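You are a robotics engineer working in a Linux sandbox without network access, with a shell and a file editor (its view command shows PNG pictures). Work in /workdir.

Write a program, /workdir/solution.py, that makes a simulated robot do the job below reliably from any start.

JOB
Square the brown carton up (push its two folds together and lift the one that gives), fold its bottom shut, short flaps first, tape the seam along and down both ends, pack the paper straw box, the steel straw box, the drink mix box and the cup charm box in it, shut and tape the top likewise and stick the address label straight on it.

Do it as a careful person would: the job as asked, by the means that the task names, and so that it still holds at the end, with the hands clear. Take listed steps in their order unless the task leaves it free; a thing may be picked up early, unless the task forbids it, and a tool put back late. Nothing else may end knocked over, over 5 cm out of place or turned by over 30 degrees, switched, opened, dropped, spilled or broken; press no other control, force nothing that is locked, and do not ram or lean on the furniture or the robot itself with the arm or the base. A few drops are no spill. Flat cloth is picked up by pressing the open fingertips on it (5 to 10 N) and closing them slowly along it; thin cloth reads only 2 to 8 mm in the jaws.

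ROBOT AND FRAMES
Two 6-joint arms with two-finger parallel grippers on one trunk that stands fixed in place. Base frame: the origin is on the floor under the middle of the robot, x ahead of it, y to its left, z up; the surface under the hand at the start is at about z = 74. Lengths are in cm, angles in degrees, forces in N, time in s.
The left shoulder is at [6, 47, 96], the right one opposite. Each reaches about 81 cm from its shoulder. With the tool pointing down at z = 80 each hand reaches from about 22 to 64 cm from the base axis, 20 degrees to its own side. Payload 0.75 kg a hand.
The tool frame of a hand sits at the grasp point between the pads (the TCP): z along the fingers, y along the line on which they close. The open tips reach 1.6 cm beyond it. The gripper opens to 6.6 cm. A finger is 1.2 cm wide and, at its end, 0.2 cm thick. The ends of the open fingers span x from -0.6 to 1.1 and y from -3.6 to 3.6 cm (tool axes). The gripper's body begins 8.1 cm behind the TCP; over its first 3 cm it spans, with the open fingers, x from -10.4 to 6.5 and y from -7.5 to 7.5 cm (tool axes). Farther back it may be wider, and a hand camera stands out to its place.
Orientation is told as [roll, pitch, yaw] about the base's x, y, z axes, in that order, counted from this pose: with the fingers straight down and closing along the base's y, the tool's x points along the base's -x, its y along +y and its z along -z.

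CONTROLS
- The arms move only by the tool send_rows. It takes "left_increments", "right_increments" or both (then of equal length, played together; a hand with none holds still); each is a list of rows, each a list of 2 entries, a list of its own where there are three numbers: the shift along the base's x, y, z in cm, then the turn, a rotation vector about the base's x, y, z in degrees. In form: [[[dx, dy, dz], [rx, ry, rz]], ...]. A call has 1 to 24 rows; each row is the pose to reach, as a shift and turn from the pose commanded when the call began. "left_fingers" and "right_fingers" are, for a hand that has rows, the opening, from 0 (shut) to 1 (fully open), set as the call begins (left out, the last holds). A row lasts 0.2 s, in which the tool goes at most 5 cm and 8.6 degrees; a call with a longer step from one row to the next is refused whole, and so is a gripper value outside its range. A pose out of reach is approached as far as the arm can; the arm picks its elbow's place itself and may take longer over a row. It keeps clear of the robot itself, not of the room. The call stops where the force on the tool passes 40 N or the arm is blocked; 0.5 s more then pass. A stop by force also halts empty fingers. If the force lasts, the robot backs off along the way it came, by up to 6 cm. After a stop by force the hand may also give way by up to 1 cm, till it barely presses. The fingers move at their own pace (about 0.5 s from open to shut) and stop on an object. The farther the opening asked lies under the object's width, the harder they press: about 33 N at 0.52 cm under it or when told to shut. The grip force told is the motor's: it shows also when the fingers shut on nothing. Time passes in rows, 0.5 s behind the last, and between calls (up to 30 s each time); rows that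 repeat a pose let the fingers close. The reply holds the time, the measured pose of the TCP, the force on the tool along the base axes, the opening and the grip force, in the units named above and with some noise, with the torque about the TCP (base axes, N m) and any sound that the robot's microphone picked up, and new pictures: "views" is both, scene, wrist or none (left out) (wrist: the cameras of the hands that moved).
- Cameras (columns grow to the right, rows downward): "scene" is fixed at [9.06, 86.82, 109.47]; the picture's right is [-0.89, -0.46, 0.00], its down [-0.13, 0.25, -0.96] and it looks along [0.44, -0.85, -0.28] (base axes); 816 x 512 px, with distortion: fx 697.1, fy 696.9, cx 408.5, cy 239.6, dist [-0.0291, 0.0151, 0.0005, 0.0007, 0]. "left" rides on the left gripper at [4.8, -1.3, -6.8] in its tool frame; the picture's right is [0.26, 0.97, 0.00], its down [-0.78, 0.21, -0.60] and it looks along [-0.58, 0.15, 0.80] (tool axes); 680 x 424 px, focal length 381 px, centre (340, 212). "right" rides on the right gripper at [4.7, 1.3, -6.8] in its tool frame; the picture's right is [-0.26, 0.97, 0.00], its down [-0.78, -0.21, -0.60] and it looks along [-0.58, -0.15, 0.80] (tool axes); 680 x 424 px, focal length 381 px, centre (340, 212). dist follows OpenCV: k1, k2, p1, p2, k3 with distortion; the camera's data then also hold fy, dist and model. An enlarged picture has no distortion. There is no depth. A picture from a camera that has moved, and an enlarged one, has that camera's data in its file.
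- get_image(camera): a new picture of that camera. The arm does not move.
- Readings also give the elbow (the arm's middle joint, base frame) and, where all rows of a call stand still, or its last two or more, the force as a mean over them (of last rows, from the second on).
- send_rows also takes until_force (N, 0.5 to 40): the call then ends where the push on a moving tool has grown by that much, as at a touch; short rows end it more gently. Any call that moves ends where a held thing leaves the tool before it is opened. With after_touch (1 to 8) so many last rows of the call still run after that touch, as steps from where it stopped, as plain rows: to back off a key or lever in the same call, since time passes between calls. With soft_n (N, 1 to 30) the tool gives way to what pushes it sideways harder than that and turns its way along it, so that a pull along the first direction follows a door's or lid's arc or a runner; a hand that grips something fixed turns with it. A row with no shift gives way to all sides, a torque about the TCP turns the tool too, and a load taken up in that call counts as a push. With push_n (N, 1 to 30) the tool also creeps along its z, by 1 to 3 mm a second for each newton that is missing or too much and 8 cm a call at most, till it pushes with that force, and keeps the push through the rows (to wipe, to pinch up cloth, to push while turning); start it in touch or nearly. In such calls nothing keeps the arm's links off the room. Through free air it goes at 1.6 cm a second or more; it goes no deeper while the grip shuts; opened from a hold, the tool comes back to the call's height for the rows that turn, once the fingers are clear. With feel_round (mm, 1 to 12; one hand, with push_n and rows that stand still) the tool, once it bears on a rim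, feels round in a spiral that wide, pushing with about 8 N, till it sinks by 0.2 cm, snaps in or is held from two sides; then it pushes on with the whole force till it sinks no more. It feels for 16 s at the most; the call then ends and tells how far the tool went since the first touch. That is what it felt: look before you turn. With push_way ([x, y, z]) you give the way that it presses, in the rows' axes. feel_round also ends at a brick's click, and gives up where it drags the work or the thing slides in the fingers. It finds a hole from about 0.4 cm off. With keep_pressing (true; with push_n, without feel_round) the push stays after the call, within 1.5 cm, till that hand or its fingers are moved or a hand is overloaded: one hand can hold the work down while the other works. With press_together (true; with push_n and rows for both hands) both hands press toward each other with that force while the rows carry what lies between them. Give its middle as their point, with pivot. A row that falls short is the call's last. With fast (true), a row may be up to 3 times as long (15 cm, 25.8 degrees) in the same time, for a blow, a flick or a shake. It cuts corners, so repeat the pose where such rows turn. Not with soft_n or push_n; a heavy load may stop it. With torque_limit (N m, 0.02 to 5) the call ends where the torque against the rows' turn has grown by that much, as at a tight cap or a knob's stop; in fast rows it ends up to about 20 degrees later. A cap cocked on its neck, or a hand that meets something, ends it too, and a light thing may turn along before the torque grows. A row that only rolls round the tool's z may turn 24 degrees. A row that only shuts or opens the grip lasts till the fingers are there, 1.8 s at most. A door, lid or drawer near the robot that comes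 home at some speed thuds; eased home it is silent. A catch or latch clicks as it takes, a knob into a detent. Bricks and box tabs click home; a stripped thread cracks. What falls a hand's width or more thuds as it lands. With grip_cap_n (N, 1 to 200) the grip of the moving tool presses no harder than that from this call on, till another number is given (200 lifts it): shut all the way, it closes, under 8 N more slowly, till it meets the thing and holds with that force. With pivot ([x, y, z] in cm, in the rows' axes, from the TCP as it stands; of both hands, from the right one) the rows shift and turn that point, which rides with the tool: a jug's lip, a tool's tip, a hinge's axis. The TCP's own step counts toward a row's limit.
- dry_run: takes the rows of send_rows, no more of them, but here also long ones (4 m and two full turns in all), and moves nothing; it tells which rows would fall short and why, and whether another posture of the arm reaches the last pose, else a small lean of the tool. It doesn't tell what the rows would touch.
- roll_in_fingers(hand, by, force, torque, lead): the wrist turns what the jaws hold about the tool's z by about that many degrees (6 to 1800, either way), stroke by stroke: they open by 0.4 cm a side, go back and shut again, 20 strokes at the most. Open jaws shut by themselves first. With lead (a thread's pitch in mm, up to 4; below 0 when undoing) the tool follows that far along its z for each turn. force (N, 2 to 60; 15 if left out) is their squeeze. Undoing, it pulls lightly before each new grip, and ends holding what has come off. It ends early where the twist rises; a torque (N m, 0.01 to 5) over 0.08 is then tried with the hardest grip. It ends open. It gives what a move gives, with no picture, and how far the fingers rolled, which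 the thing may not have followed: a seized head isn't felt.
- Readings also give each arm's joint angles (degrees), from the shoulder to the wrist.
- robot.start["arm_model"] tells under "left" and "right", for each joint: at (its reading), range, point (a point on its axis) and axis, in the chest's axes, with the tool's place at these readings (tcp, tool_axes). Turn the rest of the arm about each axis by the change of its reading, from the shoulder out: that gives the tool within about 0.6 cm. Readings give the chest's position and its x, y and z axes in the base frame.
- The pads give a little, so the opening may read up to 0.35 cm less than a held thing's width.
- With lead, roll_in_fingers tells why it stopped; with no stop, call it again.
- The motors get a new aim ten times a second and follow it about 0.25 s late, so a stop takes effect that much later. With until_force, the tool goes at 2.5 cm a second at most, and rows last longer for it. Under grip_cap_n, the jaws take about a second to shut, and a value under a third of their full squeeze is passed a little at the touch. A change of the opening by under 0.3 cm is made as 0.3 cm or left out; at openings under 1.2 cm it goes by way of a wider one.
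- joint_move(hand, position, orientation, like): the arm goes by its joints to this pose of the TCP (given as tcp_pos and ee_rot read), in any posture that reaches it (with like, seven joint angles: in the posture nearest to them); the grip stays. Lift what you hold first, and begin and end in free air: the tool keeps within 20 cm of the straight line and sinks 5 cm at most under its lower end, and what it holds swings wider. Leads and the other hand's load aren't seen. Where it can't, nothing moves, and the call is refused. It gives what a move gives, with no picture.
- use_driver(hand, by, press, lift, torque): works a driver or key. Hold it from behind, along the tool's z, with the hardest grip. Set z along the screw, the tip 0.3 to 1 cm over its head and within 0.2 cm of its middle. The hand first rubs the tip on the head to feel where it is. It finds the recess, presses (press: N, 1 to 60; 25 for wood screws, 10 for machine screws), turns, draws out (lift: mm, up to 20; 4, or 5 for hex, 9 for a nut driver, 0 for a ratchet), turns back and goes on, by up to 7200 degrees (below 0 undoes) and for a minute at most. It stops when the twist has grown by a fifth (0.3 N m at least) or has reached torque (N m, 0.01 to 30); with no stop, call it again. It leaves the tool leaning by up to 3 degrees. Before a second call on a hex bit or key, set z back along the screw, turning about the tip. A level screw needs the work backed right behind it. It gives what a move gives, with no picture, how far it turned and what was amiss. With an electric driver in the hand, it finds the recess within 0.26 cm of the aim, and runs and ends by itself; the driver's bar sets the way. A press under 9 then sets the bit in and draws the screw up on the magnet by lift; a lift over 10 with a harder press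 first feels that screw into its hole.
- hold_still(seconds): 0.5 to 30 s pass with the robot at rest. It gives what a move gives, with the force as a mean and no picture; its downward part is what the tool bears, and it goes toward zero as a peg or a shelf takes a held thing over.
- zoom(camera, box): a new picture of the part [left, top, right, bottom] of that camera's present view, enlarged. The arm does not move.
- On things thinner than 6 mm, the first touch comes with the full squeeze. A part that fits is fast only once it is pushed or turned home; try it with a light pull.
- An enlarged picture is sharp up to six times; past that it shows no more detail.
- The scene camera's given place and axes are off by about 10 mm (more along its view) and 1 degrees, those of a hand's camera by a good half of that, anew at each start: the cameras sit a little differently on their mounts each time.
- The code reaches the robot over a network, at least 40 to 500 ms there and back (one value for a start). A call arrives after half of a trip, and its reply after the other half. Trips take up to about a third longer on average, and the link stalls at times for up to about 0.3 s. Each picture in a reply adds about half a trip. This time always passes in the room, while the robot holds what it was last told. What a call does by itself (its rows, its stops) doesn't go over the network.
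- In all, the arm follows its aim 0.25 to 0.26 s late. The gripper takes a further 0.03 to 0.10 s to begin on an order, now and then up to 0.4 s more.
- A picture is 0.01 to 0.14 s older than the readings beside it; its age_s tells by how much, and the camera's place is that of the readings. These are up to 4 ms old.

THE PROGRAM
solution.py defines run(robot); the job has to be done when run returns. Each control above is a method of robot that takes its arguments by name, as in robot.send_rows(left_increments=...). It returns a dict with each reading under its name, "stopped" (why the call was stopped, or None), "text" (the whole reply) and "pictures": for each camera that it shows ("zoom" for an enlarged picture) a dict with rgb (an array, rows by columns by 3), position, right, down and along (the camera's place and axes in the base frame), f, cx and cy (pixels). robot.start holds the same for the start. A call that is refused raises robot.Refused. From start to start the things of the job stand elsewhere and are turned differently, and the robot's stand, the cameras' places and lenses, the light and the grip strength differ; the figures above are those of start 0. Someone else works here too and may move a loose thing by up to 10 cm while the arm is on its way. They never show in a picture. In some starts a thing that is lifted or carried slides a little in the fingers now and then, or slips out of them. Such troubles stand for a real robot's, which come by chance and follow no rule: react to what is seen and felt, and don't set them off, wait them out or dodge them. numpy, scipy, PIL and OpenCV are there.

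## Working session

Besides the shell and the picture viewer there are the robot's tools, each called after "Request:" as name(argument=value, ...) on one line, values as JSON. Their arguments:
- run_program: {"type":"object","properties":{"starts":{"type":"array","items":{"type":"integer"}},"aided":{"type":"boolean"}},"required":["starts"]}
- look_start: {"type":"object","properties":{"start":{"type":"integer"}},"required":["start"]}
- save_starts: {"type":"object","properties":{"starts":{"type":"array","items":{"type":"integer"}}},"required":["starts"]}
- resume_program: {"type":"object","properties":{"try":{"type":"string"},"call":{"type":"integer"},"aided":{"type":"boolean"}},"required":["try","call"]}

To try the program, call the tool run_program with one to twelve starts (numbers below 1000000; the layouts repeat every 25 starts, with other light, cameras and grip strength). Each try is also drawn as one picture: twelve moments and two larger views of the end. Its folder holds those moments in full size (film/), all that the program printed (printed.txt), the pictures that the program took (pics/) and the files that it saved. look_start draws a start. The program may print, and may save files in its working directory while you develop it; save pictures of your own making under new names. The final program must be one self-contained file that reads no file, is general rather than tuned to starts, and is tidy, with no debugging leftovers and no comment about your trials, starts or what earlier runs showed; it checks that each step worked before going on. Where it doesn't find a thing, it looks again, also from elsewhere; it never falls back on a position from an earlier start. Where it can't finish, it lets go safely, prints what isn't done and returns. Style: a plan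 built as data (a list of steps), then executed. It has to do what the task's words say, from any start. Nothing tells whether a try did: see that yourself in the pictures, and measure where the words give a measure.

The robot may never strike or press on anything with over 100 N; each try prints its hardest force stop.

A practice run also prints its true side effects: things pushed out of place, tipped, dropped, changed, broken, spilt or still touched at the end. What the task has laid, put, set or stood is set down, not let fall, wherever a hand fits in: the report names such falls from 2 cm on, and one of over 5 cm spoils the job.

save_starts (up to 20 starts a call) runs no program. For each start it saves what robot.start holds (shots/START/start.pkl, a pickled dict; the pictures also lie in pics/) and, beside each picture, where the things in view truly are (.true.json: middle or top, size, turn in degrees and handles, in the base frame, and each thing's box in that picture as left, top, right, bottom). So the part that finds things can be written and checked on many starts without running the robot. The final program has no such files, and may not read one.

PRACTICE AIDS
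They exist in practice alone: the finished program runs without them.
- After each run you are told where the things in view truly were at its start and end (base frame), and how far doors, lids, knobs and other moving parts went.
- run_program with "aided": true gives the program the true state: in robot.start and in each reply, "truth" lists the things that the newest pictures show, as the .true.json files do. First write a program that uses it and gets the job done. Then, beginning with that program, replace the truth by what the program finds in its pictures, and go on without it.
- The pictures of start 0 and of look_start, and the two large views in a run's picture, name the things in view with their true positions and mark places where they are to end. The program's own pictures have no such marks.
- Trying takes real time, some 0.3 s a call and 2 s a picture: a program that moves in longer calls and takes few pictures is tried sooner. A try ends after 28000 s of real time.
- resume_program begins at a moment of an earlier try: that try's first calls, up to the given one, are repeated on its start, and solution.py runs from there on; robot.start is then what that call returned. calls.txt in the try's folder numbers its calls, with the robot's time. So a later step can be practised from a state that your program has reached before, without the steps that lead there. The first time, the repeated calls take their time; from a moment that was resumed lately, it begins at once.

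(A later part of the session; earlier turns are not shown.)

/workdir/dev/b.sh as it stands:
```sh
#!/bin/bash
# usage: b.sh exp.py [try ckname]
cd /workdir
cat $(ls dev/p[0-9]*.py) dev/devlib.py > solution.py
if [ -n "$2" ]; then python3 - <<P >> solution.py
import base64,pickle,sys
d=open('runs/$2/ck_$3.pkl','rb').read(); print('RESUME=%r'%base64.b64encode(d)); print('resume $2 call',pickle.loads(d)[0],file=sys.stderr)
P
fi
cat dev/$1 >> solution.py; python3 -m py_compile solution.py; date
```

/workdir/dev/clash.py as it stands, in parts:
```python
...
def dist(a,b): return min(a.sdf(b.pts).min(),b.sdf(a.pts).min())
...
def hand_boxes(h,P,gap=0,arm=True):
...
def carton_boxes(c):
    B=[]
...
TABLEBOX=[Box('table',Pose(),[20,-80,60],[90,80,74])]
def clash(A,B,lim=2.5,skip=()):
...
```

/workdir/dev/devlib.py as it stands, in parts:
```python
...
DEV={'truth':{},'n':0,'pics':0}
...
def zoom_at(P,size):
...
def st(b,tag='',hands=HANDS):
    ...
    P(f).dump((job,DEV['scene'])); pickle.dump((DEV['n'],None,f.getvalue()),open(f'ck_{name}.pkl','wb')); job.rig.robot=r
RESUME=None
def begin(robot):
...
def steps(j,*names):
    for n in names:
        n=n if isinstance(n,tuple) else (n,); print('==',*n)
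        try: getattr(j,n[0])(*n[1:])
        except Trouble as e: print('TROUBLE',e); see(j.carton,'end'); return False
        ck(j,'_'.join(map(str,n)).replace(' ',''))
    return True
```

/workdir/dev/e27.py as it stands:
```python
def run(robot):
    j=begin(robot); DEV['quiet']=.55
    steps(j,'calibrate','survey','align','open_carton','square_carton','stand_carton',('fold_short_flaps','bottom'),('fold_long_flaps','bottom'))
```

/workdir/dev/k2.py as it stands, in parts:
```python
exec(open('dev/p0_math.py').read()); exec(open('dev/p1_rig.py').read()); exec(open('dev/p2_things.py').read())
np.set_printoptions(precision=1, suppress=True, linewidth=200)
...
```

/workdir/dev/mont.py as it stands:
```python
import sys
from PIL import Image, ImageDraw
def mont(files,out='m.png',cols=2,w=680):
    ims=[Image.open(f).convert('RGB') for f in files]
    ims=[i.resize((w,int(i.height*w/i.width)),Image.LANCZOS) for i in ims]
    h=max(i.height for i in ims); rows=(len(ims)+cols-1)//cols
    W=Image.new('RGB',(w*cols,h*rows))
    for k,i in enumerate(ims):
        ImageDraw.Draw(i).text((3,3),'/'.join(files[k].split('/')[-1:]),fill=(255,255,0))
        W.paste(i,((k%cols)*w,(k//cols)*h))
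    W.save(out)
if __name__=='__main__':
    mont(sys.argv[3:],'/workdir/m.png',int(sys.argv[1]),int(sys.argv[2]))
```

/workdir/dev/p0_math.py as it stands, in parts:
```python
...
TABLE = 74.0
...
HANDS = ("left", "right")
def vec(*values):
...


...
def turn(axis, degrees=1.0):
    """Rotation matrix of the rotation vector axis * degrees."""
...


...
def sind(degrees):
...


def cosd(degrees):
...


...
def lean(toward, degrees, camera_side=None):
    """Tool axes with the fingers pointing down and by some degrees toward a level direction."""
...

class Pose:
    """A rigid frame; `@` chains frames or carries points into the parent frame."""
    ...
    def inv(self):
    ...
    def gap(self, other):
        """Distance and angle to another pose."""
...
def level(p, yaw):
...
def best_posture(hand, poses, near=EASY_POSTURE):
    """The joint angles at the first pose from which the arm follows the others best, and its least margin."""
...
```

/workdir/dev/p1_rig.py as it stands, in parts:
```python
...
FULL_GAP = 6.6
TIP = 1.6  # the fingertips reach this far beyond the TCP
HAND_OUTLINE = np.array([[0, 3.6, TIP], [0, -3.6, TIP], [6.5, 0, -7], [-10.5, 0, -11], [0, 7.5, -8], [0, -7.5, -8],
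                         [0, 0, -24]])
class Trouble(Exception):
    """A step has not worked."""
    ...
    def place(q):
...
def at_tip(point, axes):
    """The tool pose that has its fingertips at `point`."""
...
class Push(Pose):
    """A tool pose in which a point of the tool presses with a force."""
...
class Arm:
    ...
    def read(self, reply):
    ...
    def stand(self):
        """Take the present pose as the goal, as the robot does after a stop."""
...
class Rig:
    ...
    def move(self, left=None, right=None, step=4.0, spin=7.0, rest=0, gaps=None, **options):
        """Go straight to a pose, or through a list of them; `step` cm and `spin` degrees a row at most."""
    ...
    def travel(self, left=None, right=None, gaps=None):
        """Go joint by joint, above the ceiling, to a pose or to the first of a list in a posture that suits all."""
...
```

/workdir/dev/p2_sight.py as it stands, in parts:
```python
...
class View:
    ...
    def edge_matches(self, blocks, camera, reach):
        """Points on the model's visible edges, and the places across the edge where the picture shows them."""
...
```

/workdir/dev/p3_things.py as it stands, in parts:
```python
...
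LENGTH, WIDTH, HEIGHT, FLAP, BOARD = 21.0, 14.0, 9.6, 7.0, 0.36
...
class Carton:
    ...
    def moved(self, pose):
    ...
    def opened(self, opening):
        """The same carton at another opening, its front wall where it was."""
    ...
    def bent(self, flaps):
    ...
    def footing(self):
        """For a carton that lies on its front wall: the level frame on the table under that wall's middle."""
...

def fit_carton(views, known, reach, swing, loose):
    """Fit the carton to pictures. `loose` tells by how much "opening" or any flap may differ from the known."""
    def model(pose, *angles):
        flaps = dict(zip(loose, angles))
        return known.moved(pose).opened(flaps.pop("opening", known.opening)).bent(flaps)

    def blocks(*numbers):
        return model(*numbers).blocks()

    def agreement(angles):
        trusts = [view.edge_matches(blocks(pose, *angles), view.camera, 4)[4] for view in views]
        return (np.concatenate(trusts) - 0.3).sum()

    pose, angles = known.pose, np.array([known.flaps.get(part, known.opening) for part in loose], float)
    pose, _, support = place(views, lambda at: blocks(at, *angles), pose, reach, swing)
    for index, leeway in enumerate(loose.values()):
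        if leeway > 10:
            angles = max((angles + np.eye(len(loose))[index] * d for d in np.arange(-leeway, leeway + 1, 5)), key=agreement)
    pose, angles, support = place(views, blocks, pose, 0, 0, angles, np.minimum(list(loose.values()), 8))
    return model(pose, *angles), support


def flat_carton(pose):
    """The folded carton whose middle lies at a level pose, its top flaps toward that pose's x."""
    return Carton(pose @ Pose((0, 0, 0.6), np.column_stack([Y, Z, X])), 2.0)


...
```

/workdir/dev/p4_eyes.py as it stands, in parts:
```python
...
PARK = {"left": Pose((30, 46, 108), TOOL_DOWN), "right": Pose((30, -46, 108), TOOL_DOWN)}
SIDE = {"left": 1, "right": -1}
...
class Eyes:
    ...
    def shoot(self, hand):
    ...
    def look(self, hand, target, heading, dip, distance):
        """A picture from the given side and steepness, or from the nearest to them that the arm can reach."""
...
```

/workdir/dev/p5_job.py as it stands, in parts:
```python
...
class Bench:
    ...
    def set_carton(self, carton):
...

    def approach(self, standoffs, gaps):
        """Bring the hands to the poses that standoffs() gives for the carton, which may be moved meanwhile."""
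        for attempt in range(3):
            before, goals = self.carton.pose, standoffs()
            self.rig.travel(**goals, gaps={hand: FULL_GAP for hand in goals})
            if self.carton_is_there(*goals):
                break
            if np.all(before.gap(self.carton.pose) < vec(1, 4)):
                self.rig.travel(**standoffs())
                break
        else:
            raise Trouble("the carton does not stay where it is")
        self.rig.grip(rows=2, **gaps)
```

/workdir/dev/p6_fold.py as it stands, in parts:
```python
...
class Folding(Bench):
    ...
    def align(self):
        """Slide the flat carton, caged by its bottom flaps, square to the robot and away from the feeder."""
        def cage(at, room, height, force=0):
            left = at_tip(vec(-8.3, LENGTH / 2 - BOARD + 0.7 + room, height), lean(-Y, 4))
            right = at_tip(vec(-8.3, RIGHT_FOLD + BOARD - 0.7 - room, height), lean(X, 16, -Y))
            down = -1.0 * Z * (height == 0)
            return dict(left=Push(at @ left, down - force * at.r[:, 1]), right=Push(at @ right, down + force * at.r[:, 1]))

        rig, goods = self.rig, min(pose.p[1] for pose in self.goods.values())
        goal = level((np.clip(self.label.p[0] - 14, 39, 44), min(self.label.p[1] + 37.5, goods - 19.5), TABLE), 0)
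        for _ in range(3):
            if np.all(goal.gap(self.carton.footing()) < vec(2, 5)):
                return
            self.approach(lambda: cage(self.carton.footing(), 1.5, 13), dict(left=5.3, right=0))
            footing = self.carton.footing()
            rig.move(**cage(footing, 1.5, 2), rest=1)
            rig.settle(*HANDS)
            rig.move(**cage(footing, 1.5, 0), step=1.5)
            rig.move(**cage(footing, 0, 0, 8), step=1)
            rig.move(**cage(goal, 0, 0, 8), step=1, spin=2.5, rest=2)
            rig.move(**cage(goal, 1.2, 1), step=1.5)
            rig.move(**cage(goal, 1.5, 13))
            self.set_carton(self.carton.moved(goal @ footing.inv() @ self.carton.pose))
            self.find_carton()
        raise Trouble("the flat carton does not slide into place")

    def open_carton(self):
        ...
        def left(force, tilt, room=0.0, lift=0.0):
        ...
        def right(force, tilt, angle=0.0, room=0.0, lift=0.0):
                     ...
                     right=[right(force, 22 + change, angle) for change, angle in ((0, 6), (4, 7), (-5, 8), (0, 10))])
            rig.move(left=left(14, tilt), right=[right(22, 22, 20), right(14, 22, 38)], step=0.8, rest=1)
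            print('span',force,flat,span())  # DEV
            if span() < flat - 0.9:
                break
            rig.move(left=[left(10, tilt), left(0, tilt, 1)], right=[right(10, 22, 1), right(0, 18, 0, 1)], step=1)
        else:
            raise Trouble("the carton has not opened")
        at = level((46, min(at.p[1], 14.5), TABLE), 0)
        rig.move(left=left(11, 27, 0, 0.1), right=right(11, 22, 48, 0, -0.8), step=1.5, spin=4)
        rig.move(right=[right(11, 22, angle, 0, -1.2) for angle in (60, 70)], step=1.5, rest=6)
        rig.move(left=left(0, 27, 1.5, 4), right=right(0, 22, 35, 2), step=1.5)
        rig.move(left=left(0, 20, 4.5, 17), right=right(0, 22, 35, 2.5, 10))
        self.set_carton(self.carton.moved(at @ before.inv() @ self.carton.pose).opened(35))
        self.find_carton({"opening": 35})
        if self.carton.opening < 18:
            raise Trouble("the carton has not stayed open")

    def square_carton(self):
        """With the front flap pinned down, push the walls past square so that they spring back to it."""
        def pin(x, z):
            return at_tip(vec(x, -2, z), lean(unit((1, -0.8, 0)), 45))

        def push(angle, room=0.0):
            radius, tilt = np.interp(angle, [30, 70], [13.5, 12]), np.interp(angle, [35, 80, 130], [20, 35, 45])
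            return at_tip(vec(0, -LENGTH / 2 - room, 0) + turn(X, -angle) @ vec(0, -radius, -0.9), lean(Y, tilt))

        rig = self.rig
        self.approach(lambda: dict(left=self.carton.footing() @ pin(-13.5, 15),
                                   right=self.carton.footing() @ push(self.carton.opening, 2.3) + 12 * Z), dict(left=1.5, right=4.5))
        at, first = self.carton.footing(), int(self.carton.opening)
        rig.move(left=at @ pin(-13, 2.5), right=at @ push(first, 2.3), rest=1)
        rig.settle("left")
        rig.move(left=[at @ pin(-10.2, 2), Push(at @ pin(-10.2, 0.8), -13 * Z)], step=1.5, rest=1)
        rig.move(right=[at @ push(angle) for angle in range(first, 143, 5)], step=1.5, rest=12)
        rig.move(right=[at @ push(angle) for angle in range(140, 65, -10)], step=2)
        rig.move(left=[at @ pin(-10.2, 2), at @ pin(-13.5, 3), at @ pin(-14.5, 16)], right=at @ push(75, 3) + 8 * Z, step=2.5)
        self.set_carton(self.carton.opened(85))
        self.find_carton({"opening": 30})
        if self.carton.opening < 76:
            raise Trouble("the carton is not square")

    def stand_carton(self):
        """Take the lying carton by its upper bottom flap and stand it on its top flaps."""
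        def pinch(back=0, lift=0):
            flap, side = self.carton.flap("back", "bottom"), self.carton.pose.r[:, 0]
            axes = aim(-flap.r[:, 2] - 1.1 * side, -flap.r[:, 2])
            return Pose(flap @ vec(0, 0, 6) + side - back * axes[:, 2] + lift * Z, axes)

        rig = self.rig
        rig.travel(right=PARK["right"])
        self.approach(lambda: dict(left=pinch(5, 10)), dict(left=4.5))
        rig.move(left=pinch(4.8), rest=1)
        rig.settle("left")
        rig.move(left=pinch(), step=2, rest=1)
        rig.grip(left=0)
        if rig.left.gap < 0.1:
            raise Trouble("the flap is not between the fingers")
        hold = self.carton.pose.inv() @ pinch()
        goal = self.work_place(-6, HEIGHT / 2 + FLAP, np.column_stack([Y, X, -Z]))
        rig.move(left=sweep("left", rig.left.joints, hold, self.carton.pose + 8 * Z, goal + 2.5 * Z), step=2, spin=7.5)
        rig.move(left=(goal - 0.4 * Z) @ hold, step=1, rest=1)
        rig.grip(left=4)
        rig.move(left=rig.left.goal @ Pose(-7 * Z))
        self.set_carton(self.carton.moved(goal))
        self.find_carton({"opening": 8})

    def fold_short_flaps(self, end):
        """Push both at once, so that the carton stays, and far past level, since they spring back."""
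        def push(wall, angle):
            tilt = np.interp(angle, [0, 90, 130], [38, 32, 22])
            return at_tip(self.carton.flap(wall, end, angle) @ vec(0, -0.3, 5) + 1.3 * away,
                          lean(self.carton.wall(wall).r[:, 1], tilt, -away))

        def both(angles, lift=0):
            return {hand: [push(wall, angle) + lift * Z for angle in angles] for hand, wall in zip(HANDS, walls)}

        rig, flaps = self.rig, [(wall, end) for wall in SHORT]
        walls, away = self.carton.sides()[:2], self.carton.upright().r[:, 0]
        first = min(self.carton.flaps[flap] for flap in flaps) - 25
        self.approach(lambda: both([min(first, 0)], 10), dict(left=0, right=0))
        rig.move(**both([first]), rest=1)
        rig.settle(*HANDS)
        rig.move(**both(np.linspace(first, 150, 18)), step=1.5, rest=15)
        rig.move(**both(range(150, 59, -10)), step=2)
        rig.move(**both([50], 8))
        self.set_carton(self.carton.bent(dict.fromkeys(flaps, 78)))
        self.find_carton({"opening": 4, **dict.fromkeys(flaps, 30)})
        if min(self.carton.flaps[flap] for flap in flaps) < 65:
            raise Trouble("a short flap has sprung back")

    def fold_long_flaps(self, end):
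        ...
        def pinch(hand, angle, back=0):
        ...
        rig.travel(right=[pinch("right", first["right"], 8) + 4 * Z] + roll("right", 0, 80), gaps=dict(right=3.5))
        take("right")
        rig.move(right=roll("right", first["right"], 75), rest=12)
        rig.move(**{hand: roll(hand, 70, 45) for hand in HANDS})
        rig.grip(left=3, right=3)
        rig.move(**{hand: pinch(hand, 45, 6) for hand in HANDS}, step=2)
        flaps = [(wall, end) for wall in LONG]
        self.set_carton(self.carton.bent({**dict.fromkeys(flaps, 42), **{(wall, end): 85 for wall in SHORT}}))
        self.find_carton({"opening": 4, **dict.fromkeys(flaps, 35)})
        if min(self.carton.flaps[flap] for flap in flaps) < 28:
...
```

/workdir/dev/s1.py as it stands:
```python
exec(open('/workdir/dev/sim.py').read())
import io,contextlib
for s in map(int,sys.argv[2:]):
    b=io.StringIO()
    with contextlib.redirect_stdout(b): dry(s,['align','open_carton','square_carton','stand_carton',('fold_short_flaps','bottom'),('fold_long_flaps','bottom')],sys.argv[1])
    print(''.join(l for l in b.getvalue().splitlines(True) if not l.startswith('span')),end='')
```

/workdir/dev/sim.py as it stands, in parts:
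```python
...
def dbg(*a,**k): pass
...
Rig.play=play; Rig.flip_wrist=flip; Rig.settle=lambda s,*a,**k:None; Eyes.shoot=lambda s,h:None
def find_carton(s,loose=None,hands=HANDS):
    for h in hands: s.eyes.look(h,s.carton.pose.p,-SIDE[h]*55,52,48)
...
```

View /workdir/m.png

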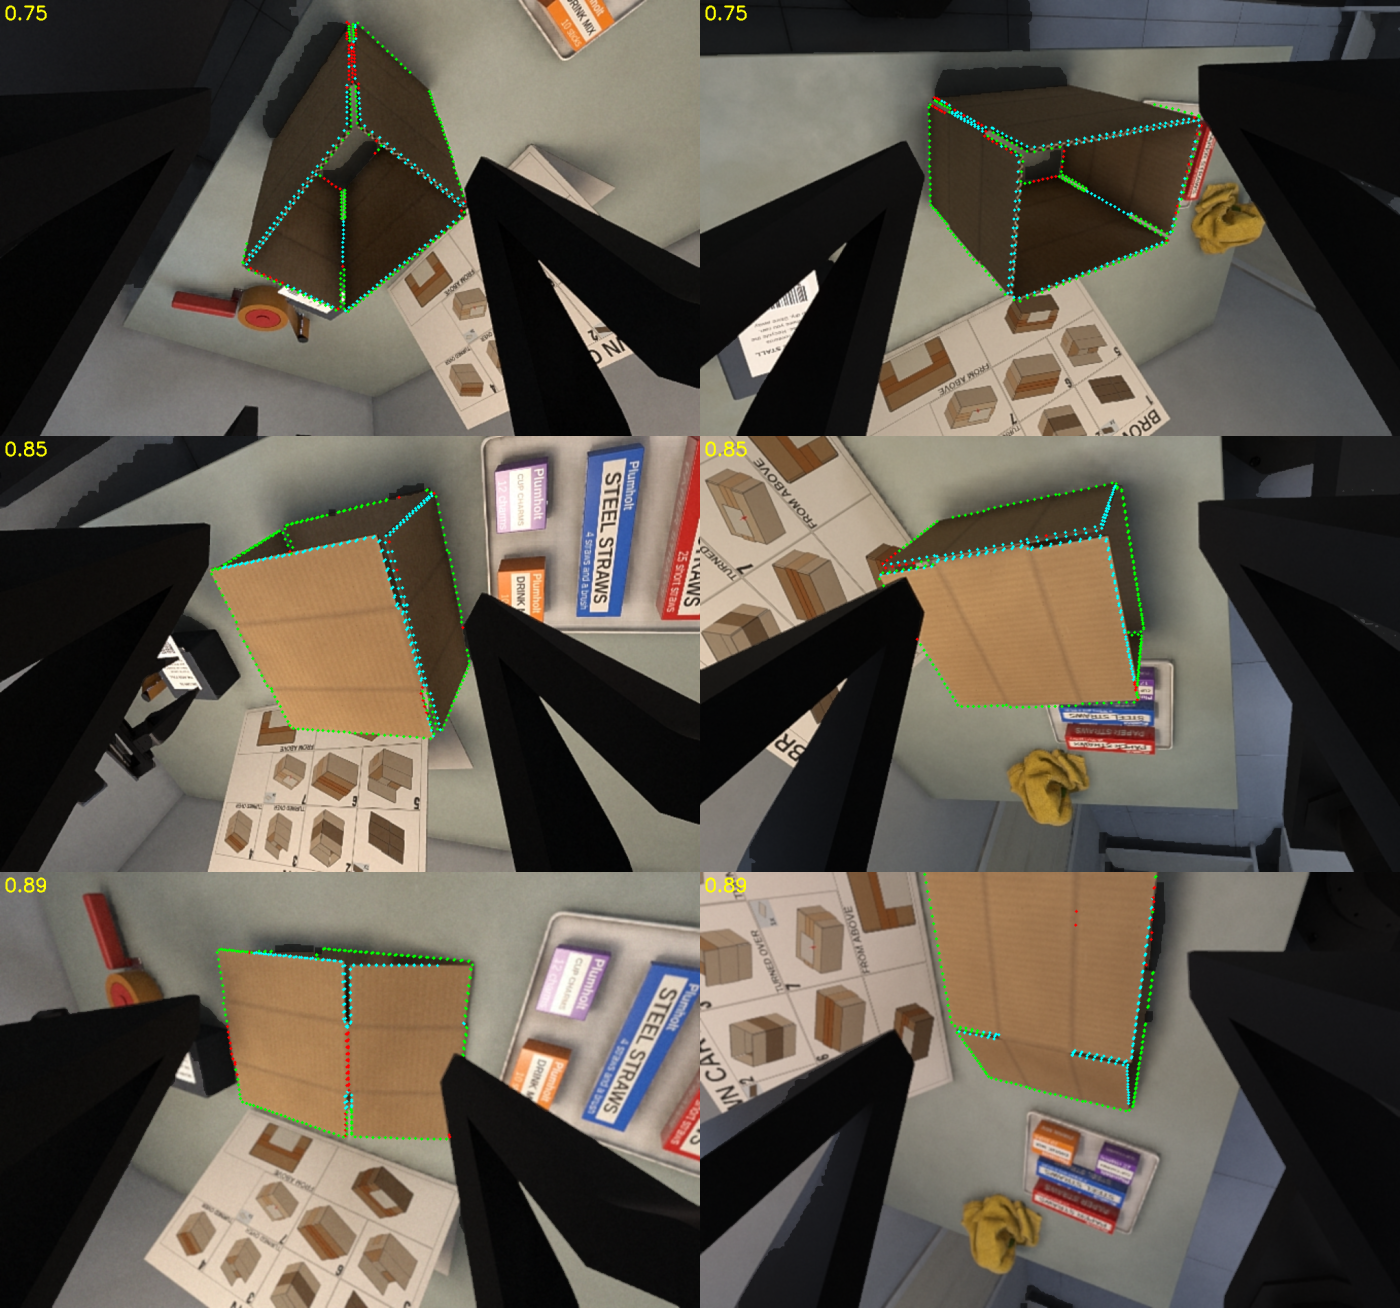

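```bash
cd /workdir && cat > dev/sub.py <<'E'
def sub(f,a,b,n=1):
    f='/workdir/dev/'+f; s=open(f).read(); assert s.count(a)>=1,(f,a); open(f,'w').write(s.replace(a,b) if n==0 else s.replace(a,b,n))
def cut(f,a,b,new):
    f='/workdir/dev/'+f; s=open(f).read(); i=s.index(a); j=s.index(b,i+len(a)) if b else len(s); open(f,'w').write(s[:i]+new+s[j:])
E
python3 - <<'E'
exec(open('/workdir/dev/sub.py').read())
cut('p3_things.py','def fit_carton','def flat_carton','''def fit_carton(views, known, reach, swing, loose=()):
    """Fit the carton's place and opening to pictures, and the angles of the flaps that are named as loose."""
    def model(pose, opening, *angles):
        return known.moved(pose).opened(opening).bent(dict(zip(loose, angles)))

    def blocks(*numbers):
        return model(*numbers).blocks()

    def agreement(angles):
        trusts = [view.edge_matches(blocks(pose, *angles), view.camera, 4)[4] for view in views]
        return (np.concatenate(trusts) - 0.3).sum() - 0.03 * np.abs(angles - expected).sum()

    expected = vec(known.opening, *(known.flaps[flap] for flap in loose))
    give_way = 6 if known.opening > 10 else 0.3
    pose, angles, support = place(views, lambda at, opening: blocks(at, opening, *expected[1:]), known.pose, reach, swing,
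                                  expected[:1], [give_way])
    angles = vec(*angles, *expected[1:])
    for flap in np.eye(len(angles), dtype=bool)[1:]:
        angles = max((np.where(flap, angle, angles) for angle in range(-45, 106, 5)), key=agreement)
    if loose:
        pose, angles, support = place(views, blocks, pose, 0, 0, angles, [give_way] + [6] * len(loose))
    return model(pose, *angles), support


''')
cut('p5_job.py','    def find_carton','    def approach','''    def find_carton(self, loose=(), hands=HANDS):
        """Look at the carton from both sides, and from elsewhere while the pictures leave doubt."""
        guesses = [(self.carton, 3, 8), (self.carton, 12, 30)]
        if abs(self.carton.pose.r[2, 2]) < 0.5:
            guesses += [(self.carton.opened(opening), 8, 18) for opening in (2, 25, 40, 55, 70, 85)]
        best, views = (None, 0), []
        for heading, dip in [(55, 52), (30, 62), (80, 45)]:
            for hand in hands:
                views.append(self.eyes.look(hand, self.carton.pose.p, -SIDE[hand] * heading, dip, 48))
            for guess in guesses:
                best = max(best, fit_carton(views, *guess, loose), key=lambda fit: fit[1])
                if best[1] > 0.65:
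                    break
            dbg('carton', carton=best[0], support=best[1], views=views, built=[(v.camera, best[0].blocks()) for v in views])  # DEV
            if best[1] > 0.65:
                break
        if best[1] < 0.5:
            raise Trouble("the carton was not found")
        self.set_carton(best[0])

    def carton_is_there(self):
        """A glance from where the hands stand. If the carton has been moved, it is looked for anew."""
        views = [self.eyes.shoot(hand) for hand in HANDS if self.rig.arms[hand].gap > FULL_GAP - 0.5]
        carton, support = fit_carton(views, self.carton, 0, 0)
        dbg('glance', carton=carton, support=support, views=views, built=[(v.camera, carton.blocks()) for v in views])  # DEV
        if support > 0.5 and np.all(self.carton.pose.gap(carton.pose) < vec(1, 4)):
            return True
        self.find_carton()
        return False

''')
sub('p5_job.py','self.carton_is_there(*goals)','self.carton_is_there()')
f='p6_fold.py'
sub(f,'self.find_carton({"opening": 35})','self.find_carton()')
sub(f,'.opened(35))','.opened(28))')
sub(f,'self.find_carton({"opening": 30})','self.find_carton()')
sub(f,'self.find_carton({"opening": 8})','self.find_carton()')
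sub(f,'self.find_carton({"opening": 4, **dict.fromkeys(flaps, 30)})','self.find_carton(flaps)')
sub(f,'self.find_carton({"opening": 4, **dict.fromkeys(flaps, 35)})','self.find_carton(flaps)')
sub(f,'''            radius, tilt = np.interp(angle, [30, 70], [13.5, 12]), np.interp(angle, [35, 80, 130], [20, 35, 45])
            return at_tip(vec(0, -LENGTH / 2 - room, 0) + turn(X, -angle) @ vec(0, -radius, -0.9), lean(Y, tilt))
''','''            tilt = np.interp(angle, [30, 80, 130], [24, 35, 45])
            fold = vec(-1.2, -LENGTH / 2 - room, BOARD) + turn(X, -angle) @ vec(0, -WIDTH - 0.2, 0)
            slope = min(tilt - FLANK, 90 - angle)
            return at_tip(fold + np.interp(angle, [30, 80], [3.4, 2.4]) * vec(0, sind(slope), -cosd(slope)), lean(Y, tilt))
''')
sub(f,'''push(self.carton.opening, 2.3) + 12 * Z), dict(left=1.5, right=4.5))''','''push(self.carton.opening, 1.8) + 14 * Z), dict(left=1.5, right=4))''')
sub(f,'''right=at @ push(first, 2.3), rest=1)''','''right=at @ push(first, 1.8), rest=1)''')
sub(f,'''[at @ push(angle) for angle in range(first, 143, 5)]''','''[at @ push(angle, -0.8) for angle in range(first, 138, 5)]''')
sub(f,'''[at @ push(angle) for angle in range(140, 65, -10)]''','''[at @ push(angle) for angle in range(135, 65, -10)]''')
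sub(f,'''right=at @ push(75, 3) + 8 * Z''','''right=at @ push(70, 3) + 9 * Z''')
sub(f,'''        rig.travel(right=PARK["right"])
        self.approach(lambda: dict(left=pinch(5, 10)), dict(left=4.5))
''','''        self.approach(lambda: dict(left=pinch(5, 10)), dict(left=4.5))
        rig.travel(right=PARK["right"])
''')
sub('p1_rig.py','HAND_OUTLINE = ',"FLANK = 21  # degrees by which the fingers widen on the side away from the camera\nHAND_OUTLINE = ")
sub('sim.py','def find_carton(s,loose=None','def find_carton(s,loose=()')
E
python3 dev/s1.py 'square|stand' 6 9 0 3; dev/b.sh e27.py
```

```text
6 rows 714 flips ['square_carton:l', 'square_carton:l', 'stand_carton:l', 'fold_long_flaps_bottom:r'] 
    square_carton: l.jump:-25.5 
    stand_carton: l.wrist/trunk:0.4
9 rows 738 flips ['stand_carton:l', 'fold_long_flaps_bottom:r'] 
    stand_carton: l.wrist/trunk:0.4
0 rows 749 flips ['stand_carton:l', 'fold_long_flaps_bottom:r'] 
    stand_carton: l.wrist/trunk:0.3
3 rows 742 flips ['stand_carton:l', 'fold_long_flaps_bottom:r'] 
    stand_carton: l.wrist/trunk:0.4
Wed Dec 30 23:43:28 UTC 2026
```

```bash
cd /workdir && python3 - <<'E'
exec(open('/workdir/dev/sub.py').read())
sub('b.sh',"print('RESUME=%r'%base64.b64encode(d));","print('RESUME=%r; AFTER=\"$3\"'%base64.b64encode(d));")
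sub('devlib.py',"RESUME=None","RESUME=AFTER=None")
sub('devlib.py',"""    for n in names:
        n=n if isinstance(n,tuple) else (n,); print('==',*n)""","""    names=[n if isinstance(n,tuple) else (n,) for n in names]; keys=['_'.join(map(str,n)).replace(' ','') for n in names]
    for n in names[keys.index(AFTER)+1 if AFTER in keys else 0:]:
        print('==',*n)""")
E
dev/b.sh e27.py 065_start6 open_carton
```

```text
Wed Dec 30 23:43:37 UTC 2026resume 065_start6 call 104
```

Request:
resume_program(try="065_start6", call=104, aided=true)

```text
start 6: the program ran to its end; ended at 311 s after 28 calls; force stops 0; side effects: parcel tray was pushed out of place; picture: runs/066_start6/film.png
truly, at the start (base frame, cm): brown carton middle [46.4, 9.2, 74.2], turned -80.0 degrees; paper straw box middle [45.8, 50.0, 76.0], turned -7.0 degrees; brown carton inside top [42.3, 8.4, 81.3], turned -80.0 degrees; steel straw box middle [44.9, 42.8, 75.6], turned -7.0 degrees; drink mix box middle [49.2, 34.8, 76.2], turned -7.0 degrees; cup charm box middle [38.9, 36.1, 75.9], turned -7.0 degrees; address label middle [54.4, -22.0, 81.5], turned -90.0 degrees; red tape gun middle [44.9, -39.5, 76.9], turned 5.0 degrees; white goods tray middle [44.9, 42.7, 74.6], turned -97.0 degrees; brown carton left bottom flap middle [37.9, 11.2, 74.8], turned to 0.0 degrees (shut 90.0, open 0.0); brown carton left wall middle [45.8, 12.6, 74.8], turned to 2.0 degrees (shut 90.0, open 0.0); brown carton front bottom flap middle [38.2, 7.7, 74.2], turned to 0.0 degrees (shut 90.0, open 0.0); brown carton left top flap middle [53.7, 14.0, 74.8], turned to 0.0 degrees (shut 90.0, open 0.0); brown carton front top flap middle [54.7, 10.6, 74.2], turned to 0.0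 degrees (shut 90.0, open 0.0)
truly, at the end (base frame, cm): brown carton middle [49.8, 31.3, 74.2], turned -91.0 degrees; paper straw box middle [43.4, 60.3, 76.0], turned 0.0 degrees; brown carton inside top [45.5, 31.4, 81.3], turned -91.0 degrees; steel straw box middle [43.4, 53.1, 75.6], turned 0.0 degrees; drink mix box middle [48.5, 45.7, 76.2], turned 0.0 degrees; cup charm box middle [38.1, 45.7, 75.9], turned 0.0 degrees; address label middle [54.4, -22.0, 81.5], turned -90.0 degrees; brown carton left bottom flap middle [41.8, 35.9, 77.8], turned to 1.3 degrees (shut 90.0, open 0.0); brown carton left wall middle [49.8, 35.8, 77.9], turned to 28.3 degrees (shut 90.0, open 0.0); brown carton left top flap middle [57.8, 35.7, 77.9], turned to 0.1 degrees (shut 90.0, open 0.0); label feeder middle [57.0, -22.0, 77.7], turned -90.0 degrees; brown carton back bottom flap middle [41.2, 19.2, 81.2], turned to 0.4 degrees (shut 90.0, open 0.0); brown carton front bottom flap middle [41.4, 31.5, 74.2], turned to 0.4 degrees (shut 90.0, open 0.0); brown carton back wall middle [49.6, 19.0, 81.2], turned to 151.7 degrees (shut 90.0, open 0.0); white goods tray middle [43.4, 53.1, 74.6], turned -90.0 degrees; brown carton back top flap middle [58.0, 18.9, 81.2], turned to 0.2 degrees (shut 90.0, open 0.0)
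truly, parts that move: brown carton left bottom flap turns from 90 (shut) to 0 (open) degrees: 0 at the start, 0 to 1.3 on the way, 1.3 at the end; brown carton left wall turns from 90 (shut) to 0 (open) degrees: 2 at the start, 2 to 74.9 on the way, 28.3 at the end; brown carton front bottom flap turns from 90 (shut) to 0 (open) degrees: 0 at the start, 0 to 1.1 on the way, 0.4 at the end; brown carton left top flap turns from 90 (shut) to 0 (open) degrees: 0 at the start, 0 to 0.1 on the way, 0.1 at the end; brown carton front top flap turns from 90 (shut) to 0 (open) degrees: 0 at the start, 0 to 0.8 on the way, 0.7 at the end; brown carton back bottom flap turns from 90 (shut) to 0 (open) degrees: 0 at the start, 0 to 0.5 on the way, 0.4 at the end; brown carton back wall turns from 90 (shut) to 0 (open) degrees: 178 at the start, 105.1 to 178 on the way, 151.7 at the end; brown carton back top flap turns from 90 (shut) to 0 (open) degrees: 0 at the start, 0 to 0.2 on the way, 0.2 at the end
== square_carton
carton #121 sup=0.33 p=[49.7 18.  77.7] yaw=89 ez=0.00 o=29  ERR=[ 0.  -7.2 -0. ][-0.  0. -0.] o0 
carton #126 sup=0.37 p=[49.7 20.3 77.6] yaw=89 ez=0.00 o=28  ERR=[ 0.1 -4.9 -0.1][-0. -0. -0.] o-0 
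carton #131 sup=0.39 p=[49.7 20.4 77.7] yaw=89 ez=0.00 o=28  ERR=[ 0.  -4.8 -0. ][-0.  0. -0.] o0 
TROUBLE the carton was not found
  true end #132 p=[49.7 25.2 77.7] yaw=89 ez=0.00 o=28
```

```bash
cd /workdir && python3 - <<'E'
exec(open('/workdir/dev/sub.py').read())
sub('p6_fold.py','''-13 * Z)], step=1.5, rest=1)
''','''-13 * Z)], step=1.5, rest=1)
        st(rig,'pin'); print(rig.left.joints,rig.left.error,DEV['last']['left_contact_force']); zoom_at(at@vec(-10,-2,2),25); raise Trouble('x')  # TMP
''')
E
dev/b.sh e27.py 065_start6 open_carton; sed -i '/# TMP/d' dev/p6_fold.py
```

```text
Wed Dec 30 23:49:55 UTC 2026resume 065_start6 call 104
```

Request:
resume_program(try="065_start6", call=104, aided=true)

```text
start 6: the program ran to its end; ended at 245 s after 11 calls; force stops 0; side effects: parcel front bottom is still touched; picture: runs/067_start6/film.png
truly, at the start (base frame, cm): brown carton middle [46.4, 9.2, 74.2], turned -80.0 degrees; paper straw box middle [45.8, 50.0, 76.0], turned -7.0 degrees; brown carton inside top [42.3, 8.4, 81.3], turned -80.0 degrees; steel straw box middle [44.9, 42.8, 75.6], turned -7.0 degrees; drink mix box middle [49.2, 34.8, 76.2], turned -7.0 degrees; cup charm box middle [38.9, 36.1, 75.9], turned -7.0 degrees; address label middle [54.4, -22.0, 81.5], turned -90.0 degrees; red tape gun middle [44.9, -39.5, 76.9], turned 5.0 degrees; white goods tray middle [44.9, 42.7, 74.6], turned -97.0 degrees; brown carton left bottom flap middle [37.9, 11.2, 74.8], turned to 0.0 degrees (shut 90.0, open 0.0); brown carton left wall middle [45.8, 12.6, 74.8], turned to 2.0 degrees (shut 90.0, open 0.0); brown carton front bottom flap middle [38.2, 7.7, 74.2], turned to 0.0 degrees (shut 90.0, open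 0.0); brown carton left top flap middle [53.7, 14.0, 74.8], turned to 0.0 degrees (shut 90.0, open 0.0); brown carton front top flap middle [54.7, 10.6, 74.2], turned to 0.0 degrees (shut 90.0, open 0.0)
truly, at the end (base frame, cm): brown carton middle [49.5, 13.5, 74.2], turned -93.0 degrees; paper straw box middle [45.8, 50.0, 76.0], turned -7.0 degrees; brown carton inside top [45.3, 13.7, 81.4], turned -93.0 degrees; steel straw box middle [44.9, 42.8, 75.6], turned -7.0 degrees; drink mix box middle [49.2, 34.8, 76.2], turned -7.0 degrees; cup charm box middle [38.9, 36.1, 75.9], turned -7.0 degrees; address label middle [54.4, -22.0, 81.5], turned -90.0 degrees; brown carton front bottom flap middle [41.2, 13.9, 74.2], turned to -0.1 degrees (shut 90.0, open 0.0); brown carton left bottom flap middle [41.7, 18.1, 77.5], turned to 0.5 degrees (shut 90.0, open 0.0); brown carton right wall middle [48.8, -3.4, 77.2], turned to 25.3 degrees (shut 90.0, open 0.0); brown carton right bottom flap middle [40.8, -3.0, 77.2], turned to 1.0 degrees (shut 90.0, open 0.0); brown carton right top flap middle [56.7, -3.7, 77.2], turned to -0.1 degrees (shut 90.0, open 0.0); brown carton back bottom flap middle [40.6, 1.3, 80.5], turned to 0.5 degrees (shut 90.0, open 0.0); brown carton back wall middle [49.0, 0.9, 80.5], turned to 154.7 degrees (shut 90.0, open 0.0); brown carton left wall middle [49.7, 17.8, 77.5], turned to 25.3 degrees (shut 90.0, open 0.0); label feeder middle [57.0, -22.0, 77.7], turned -90.0 degrees
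truly, parts that move: brown carton left bottom flap turns from 90 (shut) to 0 (open) degrees: 0 at the start, 0 to 0.5 on the way, 0.5 at the end; brown carton left wall turns from 90 (shut) to 0 (open) degrees: 2 at the start, 2 to 27.1 on the way, 25.3 at the end; brown carton front bottom flap turns from 90 (shut) to 0 (open) degrees: 0 at the start, -0.1 to 1.1 on the way, -0.1 at the end; brown carton left top flap turns from 90 (shut) to 0 (open) degrees: 0 at the start, 0 to 0.1 on the way, 0.1 at the end; brown carton front top flap turns from 90 (shut) to 0 (open) degrees: 0 at the start, 0 to 0 on the way, 0 at the end; brown carton back bottom flap turns from 90 (shut) to 0 (open) degrees: 0.5 at the start, 0.5 to 0.5 on the way, 0.5 at the end; brown carton right bottom flap turns from 90 (shut) to 0 (open) degrees: 1.1 at the start, 1 to 1.1 on the way, 1 at the end; brown carton back wall turns from 90 (shut) to 0 (open) degrees: 152.9 at the start, 152.9 to 154.7 on the way, 154.7 at the end
== square_carton
pin #113 | l p=[36.9 12.7 76.1] e=[-0.1  0.1  0.2] er=[-0.  0. -0.] g=1.54 m=9 | r p=[ 47.6 -11.2  78.8] e=[ 0.  -0.  -0.1] er=[-0.  0. -0.] g=3.99 m=26
[  52.7    33.07  125.04 -152.5    24.51  165.91] [-0.23  0.    0.08 -0.69  0.07 -1.03] [-9.1, 9.9, 24.8]
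TROUBLE x
  true end #115 p=[49.2  7.2 77.4] yaw=87 ez=0.00 o=25
```

```bash
cd /workdir && ls runs/067_start6/pics; python3 dev/mont.py 2 800 runs/067_start6/pics/*zoom*.png
```

```text
134_right.json
134_right.png
137_left.json
137_left.png
138_right.json
138_right.png
145_zoom.json
145_zoom.png
146_zoom.json
146_zoom.png
```

View /workdir/m.png

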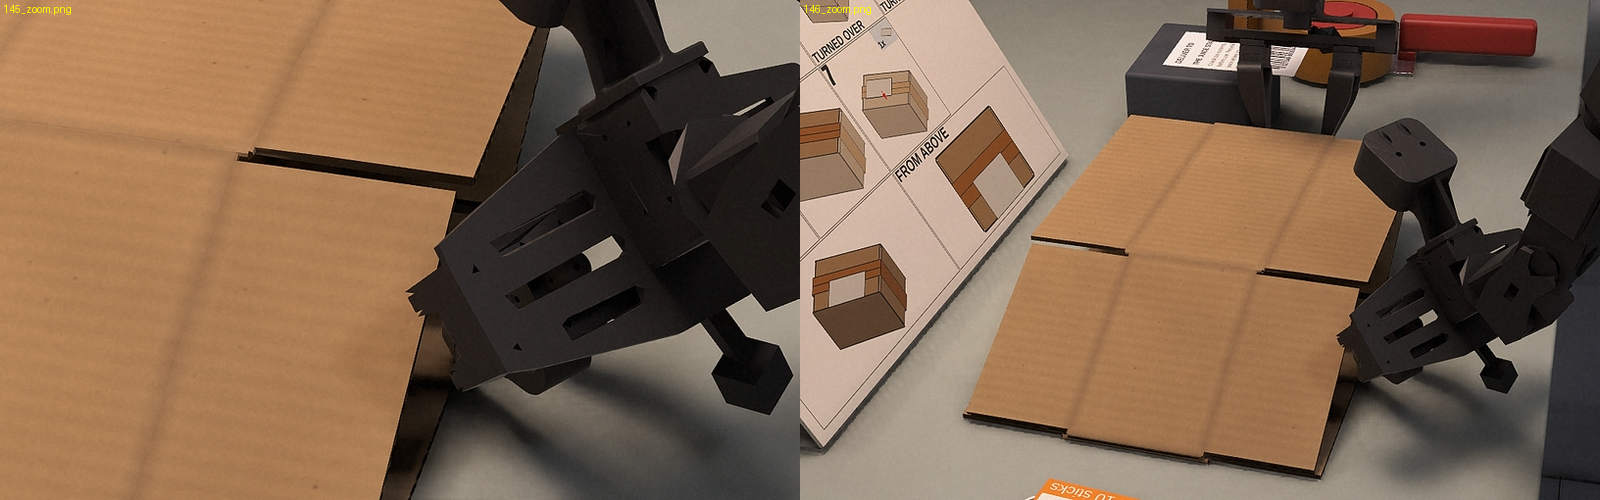

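```bash
cd /workdir && cat dev/clash.py
```

```text
import glob
for f in sorted(glob.glob('/workdir/dev/p[0-9]*.py'))+['/workdir/dev/devlib.py']: exec(open(f).read())
np.set_printoptions(precision=1, suppress=True, linewidth=200)
_g=np.array([[a,b,c] for a in np.linspace(-1,1,7) for b in np.linspace(-1,1,7) for c in np.linspace(-1,1,7) if sum(abs(v)==1 for v in (a,b,c))>=2])
class Box:
    def __init__(s,name,pose,lo,hi):
        lo,hi=np.array(lo,float),np.array(hi,float); s.name=name; s.P=pose@Pose((lo+hi)/2); s.h=np.abs(hi-lo)/2; s.pts=s.P@(_g*s.h); s.I=s.P.inv()
    def sdf(s,p):
        q=np.abs(s.I@p)-s.h; return np.linalg.norm(np.maximum(q,0),axis=1)+np.minimum(q.max(1),0)
def dist(a,b): return min(a.sdf(b.pts).min(),b.sdf(a.pts).min())
def seg(name,a,b,r):
    z=unit(b-a); R=aim(z,Z if abs(z[2])<.9 else X); return Box(name,Pose(a,R),[-r,-r,0],[r,r,np.linalg.norm(b-a)])
def hand_boxes(h,P,gap=0,arm=True):
    n=h[0]+'.'; B=[]; sy=-1 if h=='left' else 1
    for s in (1,-1):
        for z0,z1,x0,x1,t in ((1.6,.6,-.6,.7,.45),(.6,-.9,-1.4,1.1,.9),(-.9,-2.6,-2.4,1.6,1.5),(-2.6,-8.1,-3.6,2.2,2.3)):
            B.append(Box(n+('tip' if z0>1 else 'finger'),P,[x0,s*gap/2,z1],[x1,s*(gap/2+t),z0]))
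    B+=[Box(n+'cam',P,[3.8,sy*1.3-1,-8.2],[6.2,sy*1.3+1,-6.2]),Box(n+'rail',P,[-3,-7.5,-11],[3,7.5,-8.1]),Box(n+'d405',P,[-10.8,-2.2,-14.5],[-6.3,2.2,-10]),
        Box(n+'palm',P,[-3.6,-3.6,-17],[3.6,3.6,-11])]
    if arm:
        q=ik(h,P)[0]*MIRROR[h]; el=SHOULDER[h]+turn(Z,q[0])@turn(Y,q[1])@UPPER_ARM; w=P@vec(0,0,-19.97)
        B+=[Box(n+'wrist',P,[-4,-4,-24],[4,4,-17]),seg(n+'fore',el,w,3.8),seg(n+'upper',SHOULDER[h],el,4)]
    return B
def gun_boxes(G):
    B=[Box('g.handle',G,[-15.35,-2.93,-1.6],[-3.35,-.73,1.6]),Box('g.roller',G,[13,-6.1,-2.4],[15.2,-3.9,2.8]),Box('g.blade',G,[12.2,-3,-2.4],[12.8,-2.1,2.8])]
    for a in (0,30,60): B.append(Box('g.roll',G@Pose([3.15,.75,0],turn(Z,a)),[-5.3,-1.5,-2.4],[5.3,1.5,2.6])); B.append(Box('g.roll',G@Pose([3.15,.75,0],turn(Z,a+90)),[-5.3,-1.5,-2.4],[5.3,1.5,2.6]))
    return B
def carton_boxes(c):
    B=[]
    for w in WALLS:
        L=(LENGTH if w in LONG else WIDTH)/2
        B.append(Box('c.'+w,c.wall(w),[-L,-.18,-4.8],[L,.18,4.8]))
        for e in ENDS: B.append(Box(f'c.{w}.{e}',c.flap(w,e),[-L,-.18,0],[L,.18,7]))
    return B
TABLEBOX=[Box('table',Pose(),[20,-80,60],[90,80,74])]
def clash(A,B,lim=2.5,skip=()):
    out={}
    for a in A:
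        for b in B:
            if np.linalg.norm(a.P.p-b.P.p)-np.linalg.norm(a.h)-np.linalg.norm(b.h)>lim or any(k in a.name or k in b.name for k in skip): continue
            d=dist(a,b)
            if d<lim: out[a.name,b.name]=min(d,out.get((a.name,b.name),9))
    return ' '.join(f'{a}/{b}:{d:.1f}' for (a,b),d in sorted(out.items(),key=lambda t:t[1])[:5])
def span(h,P): return np.linalg.norm(P@vec(0,0,-19.97)-SHOULDER[h])
```

```bash
cd /workdir && cat > dev/c5.py <<'E'
exec(open('/workdir/dev/clash.py').read())
import itertools
base=flat_carton(level((0,-7,TABLE),0)); F=base.footing(); print(F.p)
CB={o:[b for b in carton_boxes(base.opened(o)) if 'bottom' in b.name and 'front' not in b.name] for o in (25,40,60,80,100,120,135)}
res=[]
for tilt,yaw,y,roll,x in itertools.product((45,52,60),(0,-15,-30),(-6,-2,2),(0,45,90,-45,-90),(-10.2,)):
    R=lean(vec(cosd(yaw),sind(yaw),0),tilt)@turn(Z,roll)
    P=F@at_tip(vec(x,y,.6),R); H=hand_boxes('left',P,1.0,arm=False)
    d=min((dist(a,b),a.name,b.name,o) for o in CB for a in H for b in CB[o])
    dt=min(dist(a,TABLEBOX[0].__class__('t',Pose(),[-90,-80,60],[90,80,74])) for a in H if 'tip' not in a.name and 'finger' not in a.name)
    if d[0]<.3 or dt<.5: continue
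    ms=[]
    for C in ((46,0),(46,14.5),(48,7)):
        Q=Pose(P.p+vec(*C,0),P.r); q,m=best_posture('left',[Q-3*X,Q]); ms.append((round(m),round(q[4])))
    w=P@vec(0,0,-20)
    res.append((d[0],f"tilt {tilt} yaw {yaw} y {y} roll {roll} d {d[0]:.1f} {d[1:]} table {dt:.1f} wrist {w} {ms}"))
for r in sorted(res,reverse=True)[:40]: print(r[1])
E
python3 dev/c5.py
```

```text
[ 0. -0. 74.]
tilt 52 yaw 0 y -2 roll -90 d 0.3 ('l.finger', 'c.left.bottom', 25) table 0.7 wrist [-27.2  -2.   87.9] [(14, 58), (25, 49), (22, 51)]
tilt 52 yaw 0 y -2 roll 90 d 0.3 ('l.finger', 'c.left.bottom', 25) table 0.7 wrist [-27.2  -2.   87.9] [(14, 58), (25, 49), (22, 51)]
```

```bash
cd /workdir && sed -i 's/for o in (25,40,60,80,100,120,135)/for o in (42,60,80,100,120,135)/; s/product((45,52,60),(0,-15,-30),(-6,-2,2),(0,45,90,-45,-90),(-10.2,))/product((45,49,54),(0,-15,-30),(-2,1,4),(0,30,90,-30),(-10.2,))/' dev/c5.py && python3 dev/c5.py | head -30
```

```text
[ 0. -0. 74.]
tilt 54 yaw 0 y 1 roll -30 d 1.1 ('l.finger', 'c.left.bottom', 42) table 1.0 wrist [-27.7   1.   87.3] [(17, -57), (25, -51), (24, -52)]
tilt 54 yaw -15 y -2 roll -30 d 0.8 ('l.d405', 'c.back.bottom', 80) table 1.0 wrist [-27.1   2.5  87.3] [(19, -46), (25, -46), (25, -44)]
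tilt 49 yaw 0 y 1 roll 90 d 0.8 ('l.rail', 'c.back.bottom', 60) table 1.3 wrist [-26.5   1.   88.8] [(19, 53), (25, 46), (25, 47)]
tilt 49 yaw 0 y 1 roll -30 d 0.8 ('l.finger', 'c.left.bottom', 42) table 1.8 wrist [-26.5   1.   88.8] [(19, 53), (25, -46), (25, -47)]
tilt 54 yaw 0 y -2 roll -30 d 0.7 ('l.finger', 'c.right.bottom', 135) table 1.0 wrist [-27.7  -2.   87.3] [(13, 59), (25, -51), (21, -53)]
tilt 49 yaw 0 y -2 roll 30 d 0.6 ('l.finger', 'c.right.bottom', 135) table 0.8 wrist [-26.5  -2.   88.8] [(15, 56), (25, 47), (23, 49)]
tilt 49 yaw -15 y -2 roll 30 d 0.6 ('l.rail', 'c.left.bottom', 60) table 0.8 wrist [-25.9   2.2  88.8] [(20, 43), (25, -40), (25, 39)]
tilt 45 yaw 0 y 1 roll -30 d 0.5 ('l.finger', 'c.left.bottom', 42) table 2.4 wrist [-25.5   1.   89.9] [(20, 51), (25, -42), (25, -44)]
tilt 49 yaw 0 y 1 roll 30 d 0.4 ('l.finger', 'c.left.bottom', 42) table 0.8 wrist [-26.5   1.   88.8] [(19, 53), (25, 46), (25, 47)]
tilt 49 yaw 0 y -2 roll -30 d 0.4 ('l.finger', 'c.right.bottom', 135) table 1.8 wrist [-26.5  -2.   88.8] [(15, 56), (25, -47), (23, -49)]
tilt 49 yaw -15 y -2 roll 0 d 0.3 ('l.finger', 'c.right.bottom', 135) table 1.0 wrist [-25.9   2.2  88.8] [(20, 43), (25, -40), (25, -39)]
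```

```bash
cd /workdir && python3 - <<'E'
exec(open('/workdir/dev/sub.py').read())
f='p6_fold.py'
cut(f,'        at = level((46, min','        self.find_carton()','''        at = level((48.5, np.clip(self.label.p[1] + 34, at.p[1] - 6, at.p[1]), TABLE), 0)
        rig.move(left=left(11, 33, 0, 0.1), right=right(11, 22, 55, 0, -1), step=1.5, spin=4)
        rig.move(right=[right(11, 22, angle, 0, -1.5) for angle in (66, 77)], step=1.5, rest=8)
        rig.move(left=left(0, 30, 1.5, 4), right=right(0, 22, 38, 2), step=1.5)
        rig.move(left=left(0, 20, 4.5, 17), right=right(0, 22, 38, 2.5, 10))
        self.set_carton(self.carton.moved(at @ before.inv() @ self.carton.pose).opened(32))
''')
cut(f,'        def pin(x, z):','        def push','''        def pin(x, z):
            return at_tip(vec(x, -2.5, z), lean(X, 49))

''')
sub(f,'pin(-13.5, 15)','pin(-13, 16)')
sub(f,'dict(left=1.5, right=4))','dict(left=0.8, right=4))')
sub(f,'pin(-13, 2.5)','pin(-12.8, 2.2)')
sub(f,'[at @ pin(-10.2, 2), Push(at @ pin(-10.2, 0.8), -13 * Z)]','[at @ pin(-10.2, 1.6), Push(at @ pin(-10.2, 0.8), -14 * Z)]')
sub(f,'[at @ pin(-10.2, 2), at @ pin(-13.5, 3), at @ pin(-14.5, 16)]','[at @ pin(-10.2, 1.6), at @ pin(-13, 2.5), at @ pin(-13.5, 17)]')
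sub(f,'- 1.1 * side','- 0.75 * side')
E
python3 dev/s1.py 'open|square|stand' 6 9 0 3 12 17; dev/b.sh e27.py 065_start6 align
```

```text
6 rows 757 flips ['stand_carton:l', 'fold_long_flaps_bottom:r'] 
    open_carton: l.finger/drink:0.3 
    square_carton: r.finger/feeder:0.2 
    stand_carton: l.wrist/trunk:-0.2 l.reach:0.4
9 rows 769 flips ['fold_long_flaps_bottom:r'] 
    open_carton: l.d405/drink:0.3 
    square_carton: r.finger/feeder:0.1 
    stand_carton: l.wrist/trunk:-0.3 l.fore/trunk:0.7
0 rows 795 flips ['fold_long_flaps_bottom:r'] 
    open_carton: l.finger/cup:0.4 
    stand_carton: l.wrist/trunk:-0.3 l.reach:0.4
3 rows 784 flips ['fold_long_flaps_bottom:r'] 
    open_carton: l.d405/drink:-0.0 l.d405/cup:0.6 
    stand_carton: l.wrist/trunk:-0.3 l.reach:0.4 l.fore/trunk:0.7
12 rows 778 flips ['fold_long_flaps_bottom:r'] 
    open_carton: l.finger/cup:0.5 
    square_carton: l.joint2:-7.7 l.fore/trunk:0.4 l.reach:0.6 
    stand_carton: l.wrist/trunk:-0.3 l.reach:0.4
17 rows 765 flips ['fold_long_flaps_bottom:r'] 
    open_carton: l.d405/drink:-0.1 
    square_carton: r.finger/feeder:0.3 
    stand_carton: l.wrist/trunk:-0.2 l.fore/trunk:0.6 l.reach:0.8
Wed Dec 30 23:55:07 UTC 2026resume 065_start6 call 72
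```

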